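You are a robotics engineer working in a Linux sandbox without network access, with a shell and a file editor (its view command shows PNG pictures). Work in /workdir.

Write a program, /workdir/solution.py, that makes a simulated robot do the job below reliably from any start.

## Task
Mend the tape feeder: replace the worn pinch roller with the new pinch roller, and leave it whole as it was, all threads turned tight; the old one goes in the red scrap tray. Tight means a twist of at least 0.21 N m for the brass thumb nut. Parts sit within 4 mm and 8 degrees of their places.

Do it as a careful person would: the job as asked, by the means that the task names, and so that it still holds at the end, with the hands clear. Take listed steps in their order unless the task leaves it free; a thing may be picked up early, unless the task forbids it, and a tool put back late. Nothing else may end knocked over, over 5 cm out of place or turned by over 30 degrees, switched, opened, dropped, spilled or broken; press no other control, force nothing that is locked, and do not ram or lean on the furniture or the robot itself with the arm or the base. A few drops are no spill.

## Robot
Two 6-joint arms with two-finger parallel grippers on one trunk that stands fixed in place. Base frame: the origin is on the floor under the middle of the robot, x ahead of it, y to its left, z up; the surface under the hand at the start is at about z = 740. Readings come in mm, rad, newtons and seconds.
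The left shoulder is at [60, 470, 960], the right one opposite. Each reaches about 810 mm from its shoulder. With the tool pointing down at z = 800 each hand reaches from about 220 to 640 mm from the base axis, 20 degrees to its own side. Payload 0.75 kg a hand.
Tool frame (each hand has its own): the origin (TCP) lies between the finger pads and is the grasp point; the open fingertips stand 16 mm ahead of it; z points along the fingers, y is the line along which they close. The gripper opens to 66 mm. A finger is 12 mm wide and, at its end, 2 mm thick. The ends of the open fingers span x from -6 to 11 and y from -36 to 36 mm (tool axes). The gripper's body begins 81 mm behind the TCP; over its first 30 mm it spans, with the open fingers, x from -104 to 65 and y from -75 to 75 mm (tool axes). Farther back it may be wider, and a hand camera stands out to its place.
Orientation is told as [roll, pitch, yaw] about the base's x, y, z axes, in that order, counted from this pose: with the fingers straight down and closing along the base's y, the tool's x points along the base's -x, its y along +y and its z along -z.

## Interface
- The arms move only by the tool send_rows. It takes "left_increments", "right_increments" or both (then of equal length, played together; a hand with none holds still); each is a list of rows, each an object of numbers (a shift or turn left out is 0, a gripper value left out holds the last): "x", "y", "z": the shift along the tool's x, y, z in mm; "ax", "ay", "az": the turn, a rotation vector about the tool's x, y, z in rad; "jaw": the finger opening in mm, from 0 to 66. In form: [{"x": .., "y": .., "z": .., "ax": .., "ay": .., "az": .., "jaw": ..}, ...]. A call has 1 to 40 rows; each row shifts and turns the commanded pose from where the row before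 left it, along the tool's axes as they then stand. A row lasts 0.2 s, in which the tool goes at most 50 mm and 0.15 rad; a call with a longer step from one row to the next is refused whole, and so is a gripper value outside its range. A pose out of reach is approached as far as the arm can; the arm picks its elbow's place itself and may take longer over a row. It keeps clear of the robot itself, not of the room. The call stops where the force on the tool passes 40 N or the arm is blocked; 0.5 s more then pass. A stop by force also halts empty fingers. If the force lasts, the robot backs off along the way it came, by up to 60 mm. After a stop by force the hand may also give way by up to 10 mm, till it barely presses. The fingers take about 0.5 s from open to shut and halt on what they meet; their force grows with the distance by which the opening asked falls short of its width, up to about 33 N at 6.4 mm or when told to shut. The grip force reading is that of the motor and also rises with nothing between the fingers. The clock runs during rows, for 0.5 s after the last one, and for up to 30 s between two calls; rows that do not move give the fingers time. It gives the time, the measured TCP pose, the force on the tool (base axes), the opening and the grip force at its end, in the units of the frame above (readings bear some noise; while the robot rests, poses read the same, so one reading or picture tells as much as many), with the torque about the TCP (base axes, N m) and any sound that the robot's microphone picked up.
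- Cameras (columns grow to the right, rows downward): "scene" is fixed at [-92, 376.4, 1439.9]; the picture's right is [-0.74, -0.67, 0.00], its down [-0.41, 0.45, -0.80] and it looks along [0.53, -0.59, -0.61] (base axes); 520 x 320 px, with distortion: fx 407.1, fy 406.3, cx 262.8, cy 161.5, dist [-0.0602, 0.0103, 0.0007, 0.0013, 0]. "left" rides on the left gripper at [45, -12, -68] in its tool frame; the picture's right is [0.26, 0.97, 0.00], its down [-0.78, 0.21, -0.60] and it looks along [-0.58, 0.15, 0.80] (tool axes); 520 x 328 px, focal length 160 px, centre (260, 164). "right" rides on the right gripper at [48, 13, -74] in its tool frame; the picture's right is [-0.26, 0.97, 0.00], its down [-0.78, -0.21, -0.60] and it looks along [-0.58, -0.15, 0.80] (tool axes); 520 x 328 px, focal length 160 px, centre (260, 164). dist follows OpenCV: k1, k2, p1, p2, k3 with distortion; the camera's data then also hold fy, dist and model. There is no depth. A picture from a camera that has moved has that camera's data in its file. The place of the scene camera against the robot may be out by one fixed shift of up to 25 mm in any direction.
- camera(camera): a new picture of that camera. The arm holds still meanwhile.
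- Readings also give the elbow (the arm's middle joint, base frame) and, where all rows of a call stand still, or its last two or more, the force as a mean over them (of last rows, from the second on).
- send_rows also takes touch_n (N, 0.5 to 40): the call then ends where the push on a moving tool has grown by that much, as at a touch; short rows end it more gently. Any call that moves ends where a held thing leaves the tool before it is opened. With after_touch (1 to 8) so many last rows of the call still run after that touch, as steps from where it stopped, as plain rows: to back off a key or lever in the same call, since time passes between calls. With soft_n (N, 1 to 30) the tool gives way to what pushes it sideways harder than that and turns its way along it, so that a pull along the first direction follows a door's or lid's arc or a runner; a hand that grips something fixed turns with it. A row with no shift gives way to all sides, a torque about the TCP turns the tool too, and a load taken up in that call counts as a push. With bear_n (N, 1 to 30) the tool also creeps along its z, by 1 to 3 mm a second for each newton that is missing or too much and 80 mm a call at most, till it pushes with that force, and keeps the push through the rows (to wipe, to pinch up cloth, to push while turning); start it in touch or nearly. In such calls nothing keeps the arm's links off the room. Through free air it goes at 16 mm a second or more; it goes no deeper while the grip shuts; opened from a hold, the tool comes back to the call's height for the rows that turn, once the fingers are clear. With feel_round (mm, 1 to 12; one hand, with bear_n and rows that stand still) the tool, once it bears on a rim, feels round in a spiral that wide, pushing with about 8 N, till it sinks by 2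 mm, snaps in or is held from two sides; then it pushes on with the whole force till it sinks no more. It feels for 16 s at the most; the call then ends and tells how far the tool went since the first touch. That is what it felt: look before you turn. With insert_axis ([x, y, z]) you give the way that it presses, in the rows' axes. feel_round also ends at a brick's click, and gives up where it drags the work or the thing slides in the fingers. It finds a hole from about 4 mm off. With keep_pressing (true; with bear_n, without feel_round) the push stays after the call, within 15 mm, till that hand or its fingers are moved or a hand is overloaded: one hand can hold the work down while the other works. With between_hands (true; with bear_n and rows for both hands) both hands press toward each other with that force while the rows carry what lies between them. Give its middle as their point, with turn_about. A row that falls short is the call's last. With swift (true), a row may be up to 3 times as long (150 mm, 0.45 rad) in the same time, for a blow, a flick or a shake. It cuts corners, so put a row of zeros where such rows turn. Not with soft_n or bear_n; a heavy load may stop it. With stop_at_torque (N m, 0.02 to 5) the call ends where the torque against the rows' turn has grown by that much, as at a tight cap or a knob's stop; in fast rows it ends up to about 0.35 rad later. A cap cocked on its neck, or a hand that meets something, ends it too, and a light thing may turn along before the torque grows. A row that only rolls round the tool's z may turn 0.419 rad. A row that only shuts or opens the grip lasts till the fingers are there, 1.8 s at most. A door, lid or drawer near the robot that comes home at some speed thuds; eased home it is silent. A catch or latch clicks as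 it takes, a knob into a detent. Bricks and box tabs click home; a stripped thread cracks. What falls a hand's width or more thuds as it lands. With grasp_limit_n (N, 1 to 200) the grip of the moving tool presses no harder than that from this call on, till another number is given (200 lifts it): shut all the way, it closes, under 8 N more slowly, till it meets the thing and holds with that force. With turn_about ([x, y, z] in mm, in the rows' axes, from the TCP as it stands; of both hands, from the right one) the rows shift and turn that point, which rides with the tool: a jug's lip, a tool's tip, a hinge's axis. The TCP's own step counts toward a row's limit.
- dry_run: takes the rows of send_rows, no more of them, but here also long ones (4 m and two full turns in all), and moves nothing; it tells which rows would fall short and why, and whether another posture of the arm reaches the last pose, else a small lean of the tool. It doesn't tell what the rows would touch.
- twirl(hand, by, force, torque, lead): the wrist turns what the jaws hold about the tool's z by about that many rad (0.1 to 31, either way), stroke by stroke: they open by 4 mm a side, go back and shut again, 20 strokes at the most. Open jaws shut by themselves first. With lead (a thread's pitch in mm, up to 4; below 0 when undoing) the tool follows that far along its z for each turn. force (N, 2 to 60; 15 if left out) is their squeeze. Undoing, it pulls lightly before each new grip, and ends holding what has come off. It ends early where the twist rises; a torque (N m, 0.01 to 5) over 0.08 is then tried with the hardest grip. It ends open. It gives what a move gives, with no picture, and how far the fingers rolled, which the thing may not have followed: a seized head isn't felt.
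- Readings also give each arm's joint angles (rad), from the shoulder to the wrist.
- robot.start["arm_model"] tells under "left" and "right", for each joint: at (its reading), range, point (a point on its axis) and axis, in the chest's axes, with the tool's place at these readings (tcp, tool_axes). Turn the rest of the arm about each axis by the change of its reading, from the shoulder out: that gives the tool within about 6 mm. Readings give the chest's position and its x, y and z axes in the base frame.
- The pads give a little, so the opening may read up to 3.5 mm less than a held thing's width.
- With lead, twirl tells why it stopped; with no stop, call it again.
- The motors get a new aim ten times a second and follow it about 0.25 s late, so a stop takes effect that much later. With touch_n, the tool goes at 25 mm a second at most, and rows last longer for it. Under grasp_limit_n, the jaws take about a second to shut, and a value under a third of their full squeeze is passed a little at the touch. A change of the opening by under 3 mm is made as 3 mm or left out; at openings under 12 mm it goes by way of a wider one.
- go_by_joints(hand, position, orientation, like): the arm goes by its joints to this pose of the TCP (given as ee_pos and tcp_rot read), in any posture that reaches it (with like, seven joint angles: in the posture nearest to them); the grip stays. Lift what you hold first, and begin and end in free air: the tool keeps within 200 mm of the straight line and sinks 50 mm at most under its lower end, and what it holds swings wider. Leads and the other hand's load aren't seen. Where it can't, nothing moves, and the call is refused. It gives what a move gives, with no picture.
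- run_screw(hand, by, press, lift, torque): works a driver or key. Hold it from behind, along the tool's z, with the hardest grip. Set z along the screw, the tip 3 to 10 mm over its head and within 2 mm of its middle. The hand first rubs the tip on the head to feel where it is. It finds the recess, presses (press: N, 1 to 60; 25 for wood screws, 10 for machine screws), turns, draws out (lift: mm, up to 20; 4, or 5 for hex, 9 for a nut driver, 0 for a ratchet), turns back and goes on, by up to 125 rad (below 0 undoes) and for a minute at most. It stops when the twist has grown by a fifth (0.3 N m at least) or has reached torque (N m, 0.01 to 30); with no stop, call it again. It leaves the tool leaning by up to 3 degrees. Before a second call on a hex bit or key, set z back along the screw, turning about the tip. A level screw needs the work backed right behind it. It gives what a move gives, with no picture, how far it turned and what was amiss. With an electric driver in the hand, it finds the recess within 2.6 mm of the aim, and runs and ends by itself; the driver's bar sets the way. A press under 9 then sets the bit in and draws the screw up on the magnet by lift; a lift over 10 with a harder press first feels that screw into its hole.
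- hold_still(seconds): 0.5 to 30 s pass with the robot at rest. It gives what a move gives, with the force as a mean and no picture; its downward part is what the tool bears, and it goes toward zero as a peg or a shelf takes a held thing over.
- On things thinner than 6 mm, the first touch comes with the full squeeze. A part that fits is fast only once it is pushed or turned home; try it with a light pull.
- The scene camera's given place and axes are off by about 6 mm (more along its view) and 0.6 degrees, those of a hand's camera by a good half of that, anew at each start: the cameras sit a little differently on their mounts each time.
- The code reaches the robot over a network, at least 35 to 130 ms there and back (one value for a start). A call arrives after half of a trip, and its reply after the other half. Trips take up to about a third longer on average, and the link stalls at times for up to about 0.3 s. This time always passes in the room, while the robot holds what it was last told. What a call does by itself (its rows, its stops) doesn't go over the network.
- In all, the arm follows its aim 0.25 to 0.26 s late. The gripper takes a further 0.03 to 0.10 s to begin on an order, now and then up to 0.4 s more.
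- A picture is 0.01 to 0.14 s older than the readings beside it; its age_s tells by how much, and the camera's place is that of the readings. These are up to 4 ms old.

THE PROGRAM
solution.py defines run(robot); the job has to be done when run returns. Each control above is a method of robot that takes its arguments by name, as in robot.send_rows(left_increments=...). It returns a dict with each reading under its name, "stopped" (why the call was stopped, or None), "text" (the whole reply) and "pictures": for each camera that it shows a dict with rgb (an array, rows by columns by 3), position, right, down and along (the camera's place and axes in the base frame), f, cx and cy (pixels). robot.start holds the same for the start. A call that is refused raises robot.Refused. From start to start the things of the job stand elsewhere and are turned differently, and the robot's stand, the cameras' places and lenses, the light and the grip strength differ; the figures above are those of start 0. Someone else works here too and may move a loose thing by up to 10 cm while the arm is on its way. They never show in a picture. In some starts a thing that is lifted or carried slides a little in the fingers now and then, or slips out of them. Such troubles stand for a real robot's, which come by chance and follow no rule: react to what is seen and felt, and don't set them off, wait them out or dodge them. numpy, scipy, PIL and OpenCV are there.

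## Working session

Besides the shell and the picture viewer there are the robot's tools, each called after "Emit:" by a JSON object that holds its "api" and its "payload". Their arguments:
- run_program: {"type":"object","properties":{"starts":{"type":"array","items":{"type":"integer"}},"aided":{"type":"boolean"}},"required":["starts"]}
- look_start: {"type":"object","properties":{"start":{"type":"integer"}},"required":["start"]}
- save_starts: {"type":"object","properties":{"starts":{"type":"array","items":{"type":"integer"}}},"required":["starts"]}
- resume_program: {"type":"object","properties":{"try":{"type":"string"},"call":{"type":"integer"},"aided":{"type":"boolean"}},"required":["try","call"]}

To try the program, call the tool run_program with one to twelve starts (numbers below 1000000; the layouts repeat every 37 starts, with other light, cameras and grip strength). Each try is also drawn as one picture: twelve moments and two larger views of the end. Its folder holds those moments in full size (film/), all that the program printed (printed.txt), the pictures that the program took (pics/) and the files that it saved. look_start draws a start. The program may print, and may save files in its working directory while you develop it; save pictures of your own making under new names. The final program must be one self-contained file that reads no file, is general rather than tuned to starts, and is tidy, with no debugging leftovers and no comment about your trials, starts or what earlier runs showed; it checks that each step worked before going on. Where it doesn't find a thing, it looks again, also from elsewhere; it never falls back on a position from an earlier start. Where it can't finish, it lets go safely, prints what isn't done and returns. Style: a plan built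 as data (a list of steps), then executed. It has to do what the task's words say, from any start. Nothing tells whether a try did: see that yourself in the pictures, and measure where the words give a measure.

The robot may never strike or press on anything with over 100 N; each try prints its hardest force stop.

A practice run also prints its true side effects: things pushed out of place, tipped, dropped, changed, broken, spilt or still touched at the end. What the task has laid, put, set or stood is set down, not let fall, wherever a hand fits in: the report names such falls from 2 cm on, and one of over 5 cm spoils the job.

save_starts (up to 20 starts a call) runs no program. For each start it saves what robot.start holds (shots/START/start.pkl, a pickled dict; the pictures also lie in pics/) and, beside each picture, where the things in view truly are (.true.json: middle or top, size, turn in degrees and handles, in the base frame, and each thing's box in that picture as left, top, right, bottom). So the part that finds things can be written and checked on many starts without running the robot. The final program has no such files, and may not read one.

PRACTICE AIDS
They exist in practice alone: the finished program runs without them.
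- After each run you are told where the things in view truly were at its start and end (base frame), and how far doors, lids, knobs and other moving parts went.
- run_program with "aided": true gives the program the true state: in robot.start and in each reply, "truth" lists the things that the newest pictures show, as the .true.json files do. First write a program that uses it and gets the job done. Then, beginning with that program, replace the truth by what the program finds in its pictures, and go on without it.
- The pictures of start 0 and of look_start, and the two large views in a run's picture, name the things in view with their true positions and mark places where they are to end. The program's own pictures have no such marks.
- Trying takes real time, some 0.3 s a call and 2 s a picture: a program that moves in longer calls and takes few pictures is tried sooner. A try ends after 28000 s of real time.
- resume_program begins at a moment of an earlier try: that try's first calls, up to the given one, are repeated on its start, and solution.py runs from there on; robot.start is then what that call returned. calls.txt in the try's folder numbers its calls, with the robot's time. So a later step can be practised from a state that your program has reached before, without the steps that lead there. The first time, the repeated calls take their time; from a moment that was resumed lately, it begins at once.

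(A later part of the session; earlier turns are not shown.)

```bash
cd /workdir/src; cat c_vision.py d_robot.py
```

```text
# ------------------------------------------------------------------ vision

def sample(image, pixels):
    x, y = pixels[..., 0].astype(np.float32), pixels[..., 1].astype(np.float32)
    return cv2.remap(image, x, y, cv2.INTER_LINEAR, borderMode=cv2.BORDER_REPLICATE)


class View:
    """One picture with its camera's data."""

    def __init__(self, data):
        self.data, self.rgb = data, np.ascontiguousarray(data["rgb"])
        U, _, V = np.linalg.svd(np.c_[data["right"], data["down"], data["along"]])
        self.given = frame(data["position"], U @ V)
        r, g, b = np.moveaxis(np.sqrt(self.rgb.astype(np.float32) / 255) * 100, 2, 0)
        layers = (((r + g + b) / 3, 0.6), (1.5 * (r - g), 0.9), (1.5 * (b - (r + g) / 2), 0.9))
        self.tones = np.dstack([cv2.GaussianBlur(layer, (0, 0), blur) for layer, blur in layers])
        self.blocked = np.zeros(self.rgb.shape[:2], np.uint8)
        self.hand = None

    def project(self, points):
        d, depth = self.data, np.maximum(points[..., 2], 1e-3)
        x, y = points[..., 0] / depth, points[..., 1] / depth
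        if "dist" in d:
            k1, k2, p1, p2, k3 = d["dist"]
            r = np.minimum(x * x + y * y, 1.5)
            g = 1 + k1 * r + k2 * r ** 2 + k3 * r ** 3
            x, y = x * g + 2 * p1 * x * y + p2 * (r + 2 * x * x), y * g + p1 * (r + 2 * y * y) + 2 * p2 * x * y
        return np.stack([d["cx"] - 0.5 + d["f"] * x, d["cy"] - 0.5 + d.get("fy", d["f"]) * y], -1)

    def silhouette(self, solids, T, margin=0):
        """The pixels that these solids cover, when T carries them into the camera's axes."""
        mask = np.zeros(self.blocked.shape, np.uint8)
        for solid in solids:
            points = carry(T, solid.corners)
            if points[:, 2].max() > 10:
                pixels = self.project(np.c_[points[:, :2], np.maximum(points[:, 2], 3)])
                cv2.fillConvexPoly(mask, cv2.convexHull(np.round(pixels * 4).astype(np.int32)), 1, shift=2)
        return cv2.dilate(mask, np.ones((2 * margin + 1,) * 2))

    def without(self, solids, T):
        """The same picture with these solids blocked out."""
        view = copy.copy(self)
        view.blocked = np.maximum(self.blocked, self.silhouette(solids, T, 2))
        return view

    def free(self, points, margin=3):
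        """Which points (camera axes) fall in the picture, clear of the fingers."""
        pixels, (height, width) = self.project(points), self.blocked.shape
        ok = (points[..., 2] > 15) & np.all((pixels > margin) & (pixels < (width - 1 - margin, height - 1 - margin)), -1)
        columns, rows = np.round(pixels[ok]).astype(int).T
        ok[ok] = self.blocked[rows, columns] == 0
        return ok

    def edge_lines(self, model, T, i):
        """Pixel, direction, normal and foreshortening of the model's edge points i."""
        pixels = self.project(carry(T, model.points[i]))
        along = self.project(carry(T, model.points[i] + 0.5 * model.tangents[i])) - pixels
        length = norm(along) + 1e-9
        along /= length[:, None]
        return pixels, along, np.c_[-along[:, 1], along[:, 0]], length


def peak_between(values, k):
    """Height of each row's peak k and its offset in samples."""
    a, b, c = [values[np.arange(len(k)), k + d] for d in (-1, 0, 1)]
    return b, 0.5 * np.clip((a - c) / np.minimum(a - 2 * b + c, -1e-6), -1, 1)


def match_edges(view, model, T, reach):
    """Pairs the model's visible edge points with the nearest clear edges of the picture."""
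    i = model.visible(inv(T)[:3, 3])
    i = i[view.free(carry(T, model.points[i]))]
    if not len(i):
        return i, np.zeros((0, 2)), np.zeros((0, 2)), np.zeros(0)
    pixels, along, across, length = view.edge_lines(model, T, i)
    steps = np.arange(-reach - 1, reach + 1.01, 0.5)
    grid = pixels[:, None] + steps[None, :, None] * across[:, None]
    profile = sum(sample(view.tones, grid + k * along[:, None]) for k in (-1, 0, 1)) / 3
    rise, steps = norm(profile[:, 2:] - profile[:, :-2]), steps[1:-1]
    peaks = (rise[:, 1:-1] >= rise[:, :-2]) & (rise[:, 1:-1] > rise[:, 2:])
    score = peaks * np.minimum(rise[:, 1:-1], 8) * np.exp(-0.5 * (steps[1:-1] / (0.6 * reach)) ** 2)
    k = score.argmax(1) + 1
    height, offset = peak_between(rise, k)
    weight = np.clip((height - 1.2) / 4, 0, 1) * (score.max(1) > 0) * np.minimum(1, 3 * length)
    return i, pixels + (steps[k] + 0.5 * offset)[:, None] * across, across, weight


def fit_model(view, model, guess, spread, reaches, match=match_edges, start=None):
    """Fits a model's pose in the camera's frame; spread is the covariance of the guess.

    Gives the pose, the share of edges that agree and the information that the picture holds.
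    """
    T, prior = guess if start is None else start, np.linalg.inv(spread)
    for reach in reaches:
        i, pixels, across, weight = match(view, model, T, reach)

        def misses(v):
            return np.sum((view.project(carry(T @ from_vector(v), model.points[i])) - pixels) * across, 1)

        J = slopes(misses, np.zeros(6), 1e-4)
        for _ in range(3):
            r = misses(np.zeros(6))
            w = weight / (1 + (4 * r / reach) ** 2) ** 2 / (0.5 * reach) ** 2
            information = J.T @ (J * w[:, None])
            pull = J.T @ (w * r) + prior @ to_vector(inv(guess) @ T)
            T = T @ from_vector(-np.linalg.solve(information + prior, pull))
    return T, np.sum(weight * (abs(r) < 0.7)) / max(20, len(weight)), information


def finger_outline(view, model, T):
    """Edge points on the outline of the fingers' ends, with their pixels and outward normals."""
    i = model.visible(inv(T)[:3, 3], outline_only=True)
    i = i[model.points[i, 2] > -23]
    pixels, _, across, _ = view.edge_lines(model, T, i)
    middles = view.project(carry(T, [s.corners.mean(0) for s in model.solids]))[model.owner[i]]
    return i, pixels, across * np.sign(np.sum((pixels - middles) * across, 1))[:, None]


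def unlike_fingers(view):
    """Low on the dark, colourless fingers and high on what lies behind them."""
    return np.minimum(view.tones[..., 0], 70) + norm(view.tones[..., 1:])


def search_fingers(view, model, T):
    """The shift of the tool's pose that puts the fingers' outline on the strongest steps."""
    i, _, across = finger_outline(view, model, T)
    image = cv2.GaussianBlur(unlike_fingers(view), (0, 0), 0.8)
    shifts = np.mgrid[-10:10.1:1, -10:10.1:1, -18:18.1:1.5].reshape(3, -1).T
    pixels = view.project(carry(T, model.points[i][None, ::2] + shifts[:, None]))
    steps = sample(image, pixels + 1.5 * across[::2]) - sample(image, pixels - 1.5 * across[::2])
    return T @ shift(*shifts[np.clip(steps, -10, 30).mean(1).argmax()])


def match_fingers(view, model, T, reach):
    i, pixels, across = finger_outline(view, model, T)
    steps = np.arange(-reach - 1, reach + 1.01, 0.5)
    profile = sample(view.tones[..., 0], pixels[:, None] + steps[None, :, None] * across[:, None])
    rise = profile[:, 2:] - profile[:, :-2]
    k = rise[:, 1:-1].argmax(1) + 1
    height, offset = peak_between(rise, k)
    return i, pixels + (steps[k + 1] + 0.5 * offset)[:, None] * across, across, np.clip((height - 5) / 5, 0, 1)


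# ------------------------------------------------------------------- robot

REACH = 597.0
CLEAR = TABLE + 160


class Trouble(Exception):
    """A step did not do what it should."""


class Calibration:
    """Joint offsets, sag and camera mounts of both arms, and the feeder's place, as one Kalman filter."""

    BLOCK = {"left": 0, "right": 15}
    ARM_SPREAD = [0.02, 0.025, 0.02, 0.04, 0.03, 0.04, 0.007, 0.007, 0.007, 3, 3, 5, 0.004, 0.004, 0.004]
    FEEDER = slice(30, 33)

    def __init__(self, mounts):
        self.mounts, self.x = mounts, np.zeros(33)
        self.P = np.diag(np.r_[self.ARM_SPREAD, self.ARM_SPREAD, 1, 1, 1] ** 2.0)
        for hand in HANDS:
            q = np.array([0.8, 0.5, 1.4, 0, 1.2, 0])
            self.update(lambda x: self.tool(hand, q, x)[:3, 3] - forward(hand, q)[:3, 3], np.eye(3) / 7 ** 2)

    def arm(self, hand, x=None):
        return (self.x if x is None else x)[self.BLOCK[hand]:self.BLOCK[hand] + 15]

    def offsets(self, hand, q, x=None):
        y = self.arm(hand, x)
        return y[:6] + np.array([0, y[6], y[7], 0, y[8], 0]) * gravity_levers(q)

    def tool(self, hand, q, x=None):
        return forward(hand, q + self.offsets(hand, q, x))

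    def mount(self, hand, x=None):
        y, given = self.arm(hand, x), self.mounts[hand]
        return frame(given[:3, 3] + y[9:12], turn(y[12:]) @ given[:3, :3])

    def camera(self, hand, q, x=None):
        return self.tool(hand, q, x) @ self.mount(hand, x)

    def feeder(self, x=None):
        px, py, yaw = (self.x if x is None else x)[self.FEEDER]
        return frame((px, py, TABLE), rz(yaw))

    def put_feeder(self, pose):
        self.x[self.FEEDER] = *pose[:2, 3], bearing(pose[:, 0])
        self.P[self.FEEDER], self.P[:, self.FEEDER] = 0, 0
        self.loosen_feeder(15, 0.06)

    def loosen_feeder(self, mm, rad):
        self.P[self.FEEDER, self.FEEDER] += np.diag([mm, mm, rad]) ** 2

    def predict(self, pose_of):
        """A pose that depends on the state, with its covariance."""
        T = pose_of(self.x)
        J = slopes(lambda x: to_vector(inv(T) @ pose_of(x)), self.x, 1e-5)
        return T, J @ self.P @ J.T

    def update(self, misses, information):
        x, prior = self.x, np.linalg.inv(self.P)
        for _ in range(2):
            J = slopes(misses, x, 1e-5)
            P = np.linalg.inv(prior + J.T @ information @ J)
            x = x - P @ (J.T @ information @ misses(x) + prior @ (x - self.x))
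        self.x, self.P = x, (P + P.T) / 2

    def observe(self, pose_of, seen, information, floor):
        noise = np.linalg.inv(information + 1e-6 * np.eye(6)) + np.diag(floor) ** 2
        self.update(lambda x: to_vector(inv(seen) @ pose_of(x)), np.linalg.inv(noise))


class Hand:
    """Moves one arm to true poses, making up for the play that friction leaves in its joints."""

    PLAY = np.array([[-3, -11.5, -7, -3, -5, -5], [3, 8, 5, 3, 5, 5]]) / 1000
    PLAY_BY_LOAD = np.array([[0, -31, -11, 0, 0, 0], [0, -10, -6, 0, 0, 0]]) / 1000
    MOST_EXTRA = np.array([1.5, 9, 4, 2.5, 3, 3]) / 1000
    LEVER = np.array([500, 500, 350, 200, 200, 70])
    SPARE = np.array([0.1, 0.035, 0.1, 0.1, 0.06, 0.15])

    def __init__(self, cell, name):
        self.cell, self.name, self.held = cell, name, None
        self.aim, self.extra_play = self.joints(), np.zeros((2, 6))
        ranges = np.delete(cell.robot.start["arm_model"][name]["range"], 2, 0)
        self.low, self.high = ranges[:, 0] + self.SPARE, ranges[:, 1] - self.SPARE

    def reading(self, key):
        return self.cell.state[f"{self.name}_{key}"]

    def read_pose(self):
        return frame(self.reading("ee_pos"), Rotation.from_euler("xyz", self.reading("tcp_rot")).as_matrix() @ DOWN)

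    def joints(self):
        return inverse(self.name, self.read_pose(), self.reading("joint angles")[6])

    def pose(self):
        return self.cell.calibration.tool(self.name, self.joints())

    def play(self, q):
        """How far the aim has to lie below and above each joint's angle before the joint turns."""
        return self.PLAY + self.PLAY_BY_LOAD * gravity_levers(q) + self.extra_play

    def joints_for(self, T):
        q = inverse(self.name, T)
        return q - self.cell.calibration.offsets(self.name, q)

    def reaches(self, T, spare=0):
        if norm(wrist_of(self.name, T)) > REACH - spare:
            return False
        q = self.joints_for(T)
        return bool(np.all((q > self.low + 0.005 * spare) & (q < self.high - 0.005 * spare)))

    def within_reach(self, T):
        """The pose T, leaning about the tool's point as far as it takes to reach it."""
        facing = rz(bearing(T[:3, 3] - SHOULDER[self.name]))
        for lean in np.arange(0, 0.9, 0.02):
            leaning = frame(T[:3, 3], facing @ ry(-lean) @ facing.T @ T[:3, :3])
            if self.reaches(leaning, -2):
                return leaning
        raise Trouble(f"the {self.name} arm does not reach that far")

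    def tool_at(self, place, yaw=0.0, lean=0.0):
        """A downward tool pose whose yaw and outward lean are counted from the arm's own direction."""
        return frame(place, rz(bearing(place - SHOULDER[self.name])) @ ry(-lean) @ rz(yaw) @ DOWN)

    def miss(self, T):
        now = self.pose()
        return np.r_[now[:3, 3] - T[:3, 3], Rotation.from_matrix(now[:3, :3] @ T[:3, :3].T).as_rotvec()]

    def rows_to(self, aim, step=35, angle=0.14):
        """Rows that take the arm's aim to these joint angles."""
        n = 1
        while True:
            poses = course(self.name, self.aim, aim, n)
            moves = np.array([to_vector(inv(A) @ B) for A, B in zip(poses, poses[1:])])
            excess = max(norm(moves[:, :3]).max() / step, norm(moves[:, 3:]).max() / angle)
            if excess <= 1:
                self.aim = aim
                return [dict(zip(("x", "y", "z", "ax", "ay", "az"), map(float, v))) for v in moves]
            n = max(n + 1, int(n * excess))

    def check(self, reply):
        if reply["stopped"] or "as far as the arm can" in reply["text"]:
            self.aim = self.joints()
            raise Trouble((reply["stopped"] or "an arm could not get there").split(": ")[-1].split(";")[0])

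    def send(self, rows, **options):
        for k in range(0, len(rows), 40):
            self.check(self.cell.call("send_rows", **{f"{self.name}_increments": rows[k:k + 40]}, **options))

    def anchor(self, aim):
        """Tells the robot its aim outright, since rows count from the last aim and so drift."""
        T = forward(self.name, aim)
        try:
            reply = self.cell.call("go_by_joints", hand=self.name, position=T[:3, 3].tolist(),
                                   orientation=Rotation.from_matrix(T[:3, :3] @ DOWN).as_euler("xyz").tolist(),
                                   like=np.insert(aim, 2, 0).tolist())
        except Trouble:
            return self.send(self.rows_to(aim))
        self.aim = aim
        self.check(reply)

    def move(self, *poses, step=35, angle=0.14, jaw=None, **options):
        """Leads the tool through these poses, taking up each joint's play before it has to turn."""
        rows, last = [], self.joints()
        for T in poses:
            goal = self.joints_for(T)
            way = np.sign(goal - last) * (abs(goal - last) * self.LEVER > 0.2)
            play = np.choose(way > 0, self.play(goal))
            slack = way * np.maximum(way * (last + np.choose(way > 0, self.play(last)) - self.aim) - 0.002, 0)
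            if max(abs(slack) * self.LEVER) > 1:
                rows += self.rows_to(self.aim + slack)
            rows += self.rows_to(np.where(way == 0, self.aim, goal + play), step, angle)
            last = np.where(way == 0, last, goal)
        if jaw is not None:
            rows[0]["jaw"] = float(jaw)
        self.send(rows, **options)

    def room_along(self, poses):
        """How near the gripper and its load come to anything tall on the way through these poses."""
        points = np.vstack(gripper_points(66))
        if self.held:
            points = np.vstack([points, carry(self.held.grip, self.held.model.points[::8])])
        joints = [inverse(self.name, T) for T in poses]
        way = [T for a, b in zip(joints, joints[1:]) for T in course(self.name, a, b, 14)]
        return clearance(np.vstack([carry(T, points) for T in way]), self.cell.tall_obstacles())

    def way_across(self, T):
        """Poses that lead to T, drawn in toward the shoulder as far as it takes to pass what is tall."""
        def drawn_in(pose, radius):
            out = pose[:2, 3] - SHOULDER[self.name][:2]
            return self.within_reach(shift(*-out * max(0, 1 - radius / norm(out))) @ pose)

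        now, best = self.pose(), (-np.inf, None)
        for radius in (None, 480, 420, 360, 300):
            way = [T] if radius is None else [drawn_in(now, radius), drawn_in(T, radius), T]
            room = self.room_along([now, *way])
            best = (room, way) if room > best[0] + 4 else best
            if best[0] > 35:
                break
        return best[1]

    def travel(self, T, jaw=None):
        """Goes up, across above the things on the table, and down to the pose T."""
        now = self.pose()
        if now[2, 3] < CLEAR - 10:
            self.move(*[self.within_reach(raised(now, dz)) for dz in np.linspace(0, CLEAR - now[2, 3], 3)[1:]])
        self.anchor(self.aim)
        heights = np.unique(np.linspace(0, max(0, CLEAR - T[2, 3]), 3))[::-1]
        top, *down = [self.within_reach(raised(T, dz)) for dz in heights]
        self.move(*self.way_across(top), *down, jaw=jaw)

    def nudge(self, T):
        """A short move through free air. Joints that follow it show how much play they have."""
        goal, before = self.joints_for(T), self.joints()
        way, play = np.sign(goal - before) * (abs(goal - before) * self.LEVER > 0.2), self.play(goal)
        self.anchor(goal + np.where(way == 0, play.mean(0), np.choose(way > 0, play)))
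        left = np.clip(goal - self.joints(), -0.005, 0.005)
        for j in np.flatnonzero(way * (self.joints() - before) > 0.0015):
            self.extra_play[int(way[j] > 0), j] += 0.3 * left[j]
        self.extra_play = np.clip(self.extra_play, -self.MOST_EXTRA, self.MOST_EXTRA)

    def settle(self, T, flat=0.8, height=1.2, tilt=0.015):
        """Brings the tool to the pose T near by. The demands ease with each try."""
        miss = self.miss(T)
        if norm(miss[:3]) > 8 or norm(miss[3:]) > 0.08:
            self.move(self.within_reach(raised(T, 1.5)), step=15, angle=0.07)
        for ease in np.linspace(0.6, 3.4, 16).clip(1, 3):
            miss = self.miss(T) / ease
            if norm(miss[:2]) < flat and -height * min(1, 2 / ease) < miss[2] < height and norm(miss[3:]) < tilt:
                return
            self.nudge(T)
        raise Trouble(f"the {self.name} hand is held up")

    def lower(self, T, step=2.0):
        """Goes straight down to T in short steps, or till something bears the tool."""
        free, gap = np.clip(self.reading("wrist_force")[2], 3, 10), np.inf
        while gap > 0 and self.miss(T)[2] > 0:
            gap = max(0, min(gap, self.miss(T)[2]) - step)
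            self.move(raised(T, gap), step=3)
            if self.miss(raised(T, gap))[2] / 6 + (self.reading("wrist_force")[2] - free) / 8 > 1:
                return

    def lift(self, height, pull, step=4.0):
        """Goes straight up in short steps. Tells whether it got there without pulling much harder than pull (N)."""
        top, gap = raised(self.pose(), height), np.inf
        while gap > 0 and self.miss(top)[2] < 0:
            gap = max(0, min(gap, -self.miss(top)[2]) - step)
            self.move(raised(top, -gap), step=4)
            if -self.miss(raised(top, -gap))[2] / 1.8 - self.reading("wrist_force")[2] - 6 > pull:
                return False
        return self.miss(top)[2] > -8

    def withdraw(self):
        self.move(*[self.within_reach(raised(self.pose(), dz)) for dz in (15, 35)], step=10)

    def roll(self, angle, **options):
        count = int(np.ceil(abs(angle) / 0.41))
        self.aim = self.aim + np.r_[np.zeros(5), angle * SIDE[self.name]]
        self.send([{"az": float(angle / count)}] * count, **options)

    def jaw(self, opening):
        """Moves the fingers, with the aim in the middle of the joints' play so that friction holds the arm still."""
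        self.send([*self.rows_to(self.joints() + self.play(self.joints()).mean(0)), {"jaw": float(opening)}])

    def look(self):
        view = View(self.cell.call("camera", camera=self.name)["pictures"][self.name])
        read = view.given @ inv(self.cell.calibration.mounts[self.name])
        view.hand, view.joints = self.name, inverse(self.name, read, self.reading("joint angles")[6])
        view.opening = self.reading("opening")
        fingers = finger_solids(view.opening) + knuckle_solids(view.opening)
        return view.without(fingers, inv(self.cell.calibration.mount(self.name)))
```

```bash
cd /workdir/src; cat e_cell.py f_find.py
```

```text
# ------------------------------------------------------------------ things

class Thing:
    """Something on the table. foot is the height of its frame when it stands there."""

    def __init__(self, name, solids, foot=0.0, berth=10.0, gap=4.0):
        self.name, self.solids, self.model, self.foot, self.berth = name, solids, Model(solids, gap), foot, berth
        self.extent = abs(np.vstack([solid.corners for solid in solids])).max(0)[:2]
        self.pose = self.fitted = self.grip = self.last_seen = None
        self.round_about, self.decoys = None, []

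    def lose(self, place):
        self.pose = self.fitted = self.grip = None
        self.last_seen = place[:2]


class Part(Thing):
    """A part that the hands move. It is fitted to the feeder, loose at a pose, held with a grip, or lost.

    seat: its pose on the feeder; entry: how far above its seat it meets the feeder; hold: how far along
    it and how deep it is gripped; turns: turns that leave its shape the same; round_about: the axis
    about which it is round; thread: how far it is screwed down.
    """

    def __init__(self, name, solids, seat, foot, width, entry, hold, turns, round_about=None, thread=0.0):
        super().__init__(name, solids, foot, gap=1.5)
        self.seat, self.width, self.entry, self.hold, self.thread = seat, width, entry, hold, thread
        self.turns, self.round_about = [frame(axes=axes) for axes in turns], round_about
        self.opening = width + 18
        self.fitted = seat

    def height(self):
        """How far above its seat the fitted part is."""
        return self.fitted[2, 3] - self.seat[2, 3]

    def sway(self, mm):
        """The spread of a pose that may be off by so much at any of the part's edges."""
        return mm / np.array([1, 1, 1, self.extent[1], self.extent[0], self.extent[0]])

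    def grasp(self, pitch):
        """The tool's pose in the part's frame, leaning about the line along which the fingers close."""
        along, depth = self.hold
        return frame((along, 0, 0), ry(pitch) @ DOWN) @ shift(-6 * min(abs(pitch), 0.4), 0, -depth - 4 * abs(pitch))


def make_nut(side):
    return Part("thumb nut", nut_solids(), shift(side * POST_X, 0, 103), 6.0, 27.0, 11.0, (0, 13.3),
                [rz(k * np.pi / 8) for k in range(16)], round_about=2, thread=6.0)


def make_bridge():
    return Part("pressure bridge", bridge_solids(), shift(z=92), 17.0, 27.5, 21.0, (-20, 8.0), [rz(0), rz(np.pi)])


def make_roller(name, paint):
    return Part(name, roller_solids(paint), shift(z=66), 17.9, 35.5, 31.0, (3, 8.0),
                [rz(end) @ rx(spin) for end in (0, np.pi) for spin in np.arange(-4, 5) * 0.12], round_about=0)


class Cell:
    """The robot, and what is known of the things on the table."""

    def __init__(self, robot):
        self.robot, self.state = robot, robot.start
        self.hands = {name: Hand(self, name) for name in HANDS}
        self.calibration = Calibration({name: inv(hand.read_pose()) @ View(robot.start["pictures"][name]).given
                                        for name, hand in self.hands.items()})
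        self.parts = {"first nut": make_nut(-1), "second nut": make_nut(1), "bridge": make_bridge(),
                      "worn roller": make_roller("worn pinch roller", "brown"),
                      "new roller": make_roller("new pinch roller", "orange")}
        self.parts["new roller"].fitted = None
        self.tray, self.rest = Thing("scrap tray", tray_solids(), berth=0), Thing("roller rest", rest_solids(), berth=0)
        self.leaflet = Thing("leaflet", leaflet_solids(), berth=40, gap=50)
        self.frame = Thing("tape feeder", frame_solids())
        self.bare, self.calibrated, self.surveys = None, set(), 0
        self.random = np.random.default_rng(0)

    def call(self, control, **arguments):
        try:
            reply = getattr(self.robot, control)(**arguments)
        except self.robot.Refused as refusal:
            raise Trouble(f"the robot refused: {refusal}") from None
        if "left_ee_pos" in reply:
            self.state = reply
        return reply

    def pose_of(self, thing):
        if thing is self.frame:
            return self.calibration.feeder()
        return thing.pose if thing.fitted is None else self.calibration.feeder() @ thing.fitted

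    def feeder_solids(self, but=None):
        return self.frame.solids + [solid.moved(part.fitted) for part in self.parts.values()
                                    if part.fitted is not None and part is not but for solid in part.solids]

    def loose_things(self, but=None):
        things = (self.tray, self.rest, self.leaflet, *self.parts.values())
        return [thing for thing in things if thing.pose is not None and thing is not but]

    def obstacles(self, but=None):
        """Groups of solids with their poses."""
        return [(self.feeder_solids(but), self.calibration.feeder()), (ROBOT_FRONT, np.eye(4)),
                *[(thing.solids, thing.pose) for thing in self.loose_things(but)]]

    def tall_obstacles(self):
        leaflet = [] if self.leaflet.pose is None else [(self.leaflet.solids, self.leaflet.pose)]
        return [(ROBOT_FRONT, np.eye(4)), *leaflet]

    def camera_of(self, view):
        return self.calibration.camera(view.hand, view.joints)

    def past_load(self, view):
        """The picture with the part that its hand holds blocked out."""
        part = self.hands[view.hand].held
        return view.without(part.solids, inv(self.calibration.mount(view.hand)) @ part.grip) if part else view

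    def best_fit(self, view, model, guess, spread, tries, enough, reaches):
        """Fits the model from starts scattered ever more widely round the guess, till a fit is good enough."""
        best = None
        for k in range(tries):
            start = guess @ from_vector(self.random.multivariate_normal(np.zeros(6), spread) * np.sqrt(k / 4))
            found = fit_model(view, model, guess, 4 * spread, reaches, start=start)
            best = found if best is None or found[1] > best[1] else best
            if best[1] > enough:
                break
        return best

    def learn_mount(self, view):
        def tool_seen(x):
            return inv(self.calibration.mount(view.hand, x))

        model = Model(finger_solids(view.opening), 1.0)
        guess = search_fingers(view, model, inv(self.calibration.mounts[view.hand]))
        spread = np.diag([3, 3, 3, 0.004, 0.004, 0.004]) ** 2
        T, share, information = fit_model(view, model, guess, spread, (3, 2, 2, 2), match_fingers)
        if share > 0.6:
            self.calibration.observe(tool_seen, T, information, [0.2, 0.2, 0.4, 0.002, 0.002, 0.002])
        return share > 0.6

    def learn_feeder(self, view, hint=None, needed=0.38):
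        """Corrects the feeder's place and the arm's calibration by this picture, if it shows the feeder."""
        def feeder_seen(x):
            return inv(self.calibration.camera(view.hand, view.joints, x)) @ self.calibration.feeder(x)

        guess, spread = self.calibration.predict(feeder_seen)
        spread += np.diag([0.7, 0.7, 0.7, 0.005, 0.005, 0.005]) ** 2
        reaches = (10, 8, 6, 4, 3, 2, 2) if spread[:3, :3].trace() > 16 else (5, 4, 3, 2, 2)
        model, start = Model(self.feeder_solids()), guess if hint is None else inv(self.camera_of(view)) @ hint
        T, share, information = self.best_fit(self.past_load(view), model, start, spread, 20, 0.6, reaches)
        if share > needed:
            moved = to_vector(inv(guess) @ T)[[0, 1, 5]]
            if norm(moved / np.sqrt(spread.diagonal()[[0, 1, 5]])) > 5:
                self.calibration.loosen_feeder(20, 0.2)
            self.calibration.observe(feeder_seen, T, information, [0.2, 0.2, 0.3, 0.003, 0.003, 0.002])
        return share > needed

    def fit_pose(self, view, thing, guess, spread, tries=24, enough=0.7):
        """The thing's pose in the base frame that suits the picture best, and the share of edges that agree."""
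        camera, spread = self.camera_of(view), np.array(spread, float)
        if thing.round_about is not None:
            spread[3 + thing.round_about] = 0.005
        T, share, _ = self.best_fit(view, thing.model, inv(camera) @ guess, np.diag(spread ** 2), tries, enough,
                                    (8, 6, 4, 3, 2, 2))
        return camera @ T, share

    def learn_grip(self, view):
        """Corrects how the held part sits in the fingers, between which it may have slid or pivoted."""
        part, tool = self.hands[view.hand].held, self.calibration.tool(view.hand, view.joints)
        seen, share = self.fit_pose(view, part, tool @ part.grip, [1.5, 1.5, 1.5, 0.02, 0.05, 0.02], 12)
        if share < 0.7:
            wide = self.fit_pose(view, part, tool @ part.grip, [5, 1.5, 3, 0.03, 0.2, 0.03], 60, 0.8)
            seen, share = max((seen, share + 0.05), wide, key=lambda fit: fit[1])
        if share > 0.5:
            part.grip = inv(tool) @ seen
        return share > 0.5


# ----------------------------------------------------------------- finding

# Middle and spread of each paint against the table's, in log(red / green), log(blue / green) and log brightness.
PAINTS = {"table": ((0.02, 0.02, -0.05), (0.1, 0.1, 0.55)), "blue": ((-0.17, 0.24, -0.9), (0.18, 0.12, 0.7)),
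          "white": ((0.14, 0.15, 0.2), (0.08, 0.08, 0.6)), "paper": ((0.12, 0.15, -0.2), (0.15, 0.11, 1.2)),
          "red": ((1.0, 0.17, -0.5), (0.72, 0.17, 1.3)), "orange": ((0.68, -0.47, -0.3), (0.24, 0.24, 0.8)),
          "brown": ((0.24, 0.08, -0.8), (0.15, 0.14, 0.9)), "wood": ((0.33, -0.15, -0.2), (0.14, 0.18, 0.8)),
          "brass": ((0.24, -0.28, -0.2), (0.14, 0.32, 1.0))}
PITCH = 4.0
MAP = np.moveaxis(np.mgrid[140:860:PITCH, -660:660:PITCH], 0, -1)


def hues(view):
    """The picture's colours against that of the pale green table. The black fingers show the camera's cast."""
    r, g, b = np.moveaxis(np.log(cv2.GaussianBlur(view.rgb.astype(np.float32), (0, 0), 0.7) + 8), 2, 0)
    colours = np.dstack([r - g, b - g, (r + g + b) / 3])
    table = expected = np.median(colours[view.blocked > 0], 0) * (0.9, 1, 0.42) + (-0.12, -0.13, 3.55)
    some = colours[::3, ::3].reshape(-1, 3)
    for spread in (0.05, 0.04, 0.03, 0.03):
        weights = np.exp(-0.5 * norm((some - table) / (spread, spread, 0.25)) ** 2)
        table = (weights @ some + 60 * expected) / (weights.sum() + 60)
    return np.float32(colours - table)


def likeness(colours, paint):
    middle, spread = PAINTS[paint]
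    return np.float32(1 / (1 + norm((colours - middle) / spread) ** 6))


class Overhead:
    """A picture laid over the map of the table."""

    def __init__(self, cell, view):
        self.view, self.into_camera, self.hues = cell.past_load(view), inv(cell.camera_of(view)), hues(view)

    def block(self, solids, T):
        self.view = self.view.without(solids, self.into_camera @ T)

    def matches(self, paint, points):
        """For a grid of points: how well they match the paint, and whether they are seen."""
        points = carry(self.into_camera, points)
        seen = np.float32(self.view.free(points, 1))
        return np.dstack([likeness(sample(self.hues, self.view.project(points)), paint) * seen, seen])

    def layer(self, paint, z):
        return self.matches(paint, at_height(MAP, z))


def top_view(solids, yaw):
    """The patches that a thing shows from above, by paint and height, and a rim round them."""
    size = int(max(norm(solid.corners[:, :2]).max() for solid in solids) / PITCH) + 6
    places = np.moveaxis(np.mgrid[-size:size + 1, -size:size + 1], 0, -1) * PITCH @ rz(yaw)[:2, :2]
    patches, covered = {}, np.zeros(places.shape[:2], bool)
    for solid in sorted(solids, key=lambda solid: -solid.corners[:, 2].max()):
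        z = solid.corners[:, 2].mean()
        patch = (solid.distance(at_height(places, z)) < 0) & ~covered
        covered |= patch
        if solid.paint in PAINTS and patch.any():
            levels, level = patches.setdefault(solid.paint, {}), 5 * round(z / 5)
            levels[level] = levels.get(level, 0) + np.float32(patch)
    gap = cv2.distanceTransform(np.uint8(~covered), cv2.DIST_L2, 3)
    return patches, np.float32((gap > 1) & (gap < 5))


def share_of(pairs):
    """For each place of a thing, how much of these patches matches the layers that go with them."""
    sums = sum(cv2.filter2D(layer, -1, patch, borderType=cv2.BORDER_CONSTANT) for layer, patch in pairs)
    area = sum(patch.sum() for _, patch in pairs)
    return np.maximum(sums[..., 0] / np.maximum(sums[..., 1], 0.6 * area), 0.01), area


def search(overheads, solids, height, weights=1.0, count=1, steps=24, on_table=True):
    """The poses in which a thing at this height looks most like the pictures. On the table it has a bare rim."""
    @functools.cache
    def layer(paint, z):
        return sum(overhead.layer(paint, height + z) for overhead in overheads)

    yaws, scores = np.arange(steps) * np.pi / steps, []
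    bare = np.max([overhead.layer("table", TABLE) for overhead in overheads], 0)
    for yaw in yaws:
        patches, rim = top_view(solids, yaw)
        shares, areas = zip(*[share_of([(layer(paint, z), patch) for z, patch in levels.items()])
                              for paint, levels in patches.items()])
        scores.append(np.exp(np.average(np.log(shares), 0, areas)) * share_of([(bare, rim)])[0] ** (on_table / 2))
    scores, found = np.array(scores) * weights, []
    for _ in range(count):
        k, i, j = np.unravel_index(scores.argmax(), scores.shape)
        found.append((scores[k, i, j], frame((*MAP[i, j], height), rz(yaws[k]))))
        scores[:, norm(MAP - MAP[i, j]) < 80] = 0
    return found


def likely_places(thing, reach=330):
    """Weights on the map: high near where the thing was last, lower where a close look did not bear it out."""
    place = thing.last_seen if thing.pose is None else thing.pose[:2, 3]
    weights = 1.0 if place is None else 1 / (1 + (norm(MAP - place) / reach) ** 2)
    for decoy in thing.decoys:
        weights = weights * np.where(norm(MAP - decoy) < 20, 0.7, 1)
    return weights


def same_way_round(pose, known):
    """Of a pose and the same turned by half a turn, the one that is nearer to the known pose."""
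    return pose @ frame(axes=rz(0 if pose[:2, 0] @ known[:2, 0] > 0 else np.pi))


def spot_feeder(cell, view):
    """Where the feeder's colours lie in a close picture."""
    pose = search([Overhead(cell, view)], cell.feeder_solids(), TABLE, likely_places(cell.frame, 100))[0][1]
    return same_way_round(pose, cell.calibration.feeder())


def find_feeder(cell, views):
    """Finds the feeder by its colours, and makes sure of it by its edges."""
    overheads, model = [Overhead(cell, view) for view in views], Model(cell.feeder_solids())
    spread = np.diag([10, 10, 5, 0.03, 0.03, 0.06]) ** 2
    for _, pose in search(overheads, model.solids, TABLE, likely_places(cell.frame), 3):
        best = 0.26, None
        for overhead in overheads:
            guess = overhead.into_camera @ pose
            if best[0] < 0.5 < overhead.view.free(carry(guess, model.points)).mean():
                T, share, _ = cell.best_fit(overhead.view, model, guess, spread, 8, 0.5, (10, 8, 6, 4, 3, 2, 2))
                best = max(best, (share, inv(overhead.into_camera) @ T), key=lambda fit: fit[0])
        if best[1] is not None:
            cell.frame.last_seen = best[1][:2, 3]
            cell.calibration.put_feeder(same_way_round(best[1], cell.calibration.feeder()))
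            return
    raise Trouble("the tape feeder is nowhere to be seen")


def find_leaflet(cell, overheads):
    """The leaflet stands near the feeder and faces the robot; only its front is looked for."""
    leaflet, steps = cell.leaflet, 60
    backs = np.arange(steps)[:, None, None] * np.pi / steps + np.pi / 2
    weights = (abs(wrap(backs - np.arctan2(MAP[..., 1], MAP[..., 0]), np.pi)) < 0.7) * likely_places(cell.frame, 900)
    score, pose = search(overheads, [box((-210, 210), (-20, 20), (0, 2), "paper")], TABLE, weights, 1, steps)[0]
    pose = pose @ frame(axes=rz(0 if pose[:2, 1] @ pose[:2, 3] > 0 else np.pi))
    leaflet.pose = pose @ shift(y=leaflet.extent[1] - 20) if score > 0.4 else None


def find_loose(overheads, thing, needed):
    score, pose = search(overheads, thing.solids, TABLE + thing.foot, likely_places(thing))[0]
    if score > needed:
        thing.pose = pose
    elif thing.pose is not None:
        thing.lose(thing.pose[:3, 3])


def map_table(cell, views):
    """Finds everything that lies on the table, and maps where the table is bare."""
    overheads = [Overhead(cell, view) for view in views]

    def pass_over(solids, T):
        for overhead in overheads if T is not None else ():
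            overhead.block(solids, T)

    pass_over(cell.feeder_solids(), cell.calibration.feeder())
    if cell.bare is None:
        find_leaflet(cell, overheads)
    pass_over(cell.leaflet.solids, cell.leaflet.pose)
    parts = [part for part in cell.parts.values() if lies_on_table(cell, part)]
    for thing in (cell.tray, cell.rest, *sorted(parts, key=lambda part: part.pose is None)):
        find_loose(overheads, thing, 0.3)
        pass_over(thing.solids, thing.pose)
    table, seen = np.moveaxis(sum(overhead.layer("table", TABLE) for overhead in overheads), -1, 0)
    cell.bare = table > 0.55 * seen + 0.3


def lies_on_table(cell, part):
    """Whether the table is the place to look for the part."""
    if part.pose is None:
        return part.fitted is None and part.grip is None
    return part.pose[2, 3] < TABLE + part.foot + 8 and not in_tray(cell, part)


def in_tray(cell, part):
    if part.pose is None or cell.tray.pose is None:
        return False
    return bool(np.all(abs(carry(inv(cell.tray.pose), part.pose[:3, 3]) - (0, 0, 20)) < (80, 55, 15)))


def room_on_table(cell, places, but):
    """How far the bare table reaches round these places."""
    gaps = cv2.distanceTransform(np.uint8(np.pad(cell.bare, 1)), cv2.DIST_L2, 5)[1:-1, 1:-1] * PITCH
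    room = np.minimum(sample(gaps, (places - MAP[0, 0])[..., ::-1] / PITCH), places[..., 0] - 215)
    for thing in (cell.frame, *cell.loose_things(but)):
        outside = abs(carry(inv(cell.pose_of(thing)), at_height(places, TABLE))[..., :2]) - thing.extent
        room = np.minimum(room, norm(np.maximum(outside, 0)) - thing.berth)
    return room


def is_bare(cell, view, part, pose):
    """Whether the picture shows nothing in the way of the part in this pose. What is in the way goes on the map."""
    overhead = Overhead(cell, view)
    for solids, T in cell.obstacles():
        overhead.block(solids, T)
    table, seen = np.moveaxis(overhead.layer("table", TABLE), -1, 0)
    outside = abs(carry(inv(pose), at_height(MAP, TABLE))[..., :2]) - part.extent
    taken = (seen > 0) & (table < 0.02) & (outside.max(-1) < 18)
    cell.bare &= ~taken
    return taken.sum() < 12
```

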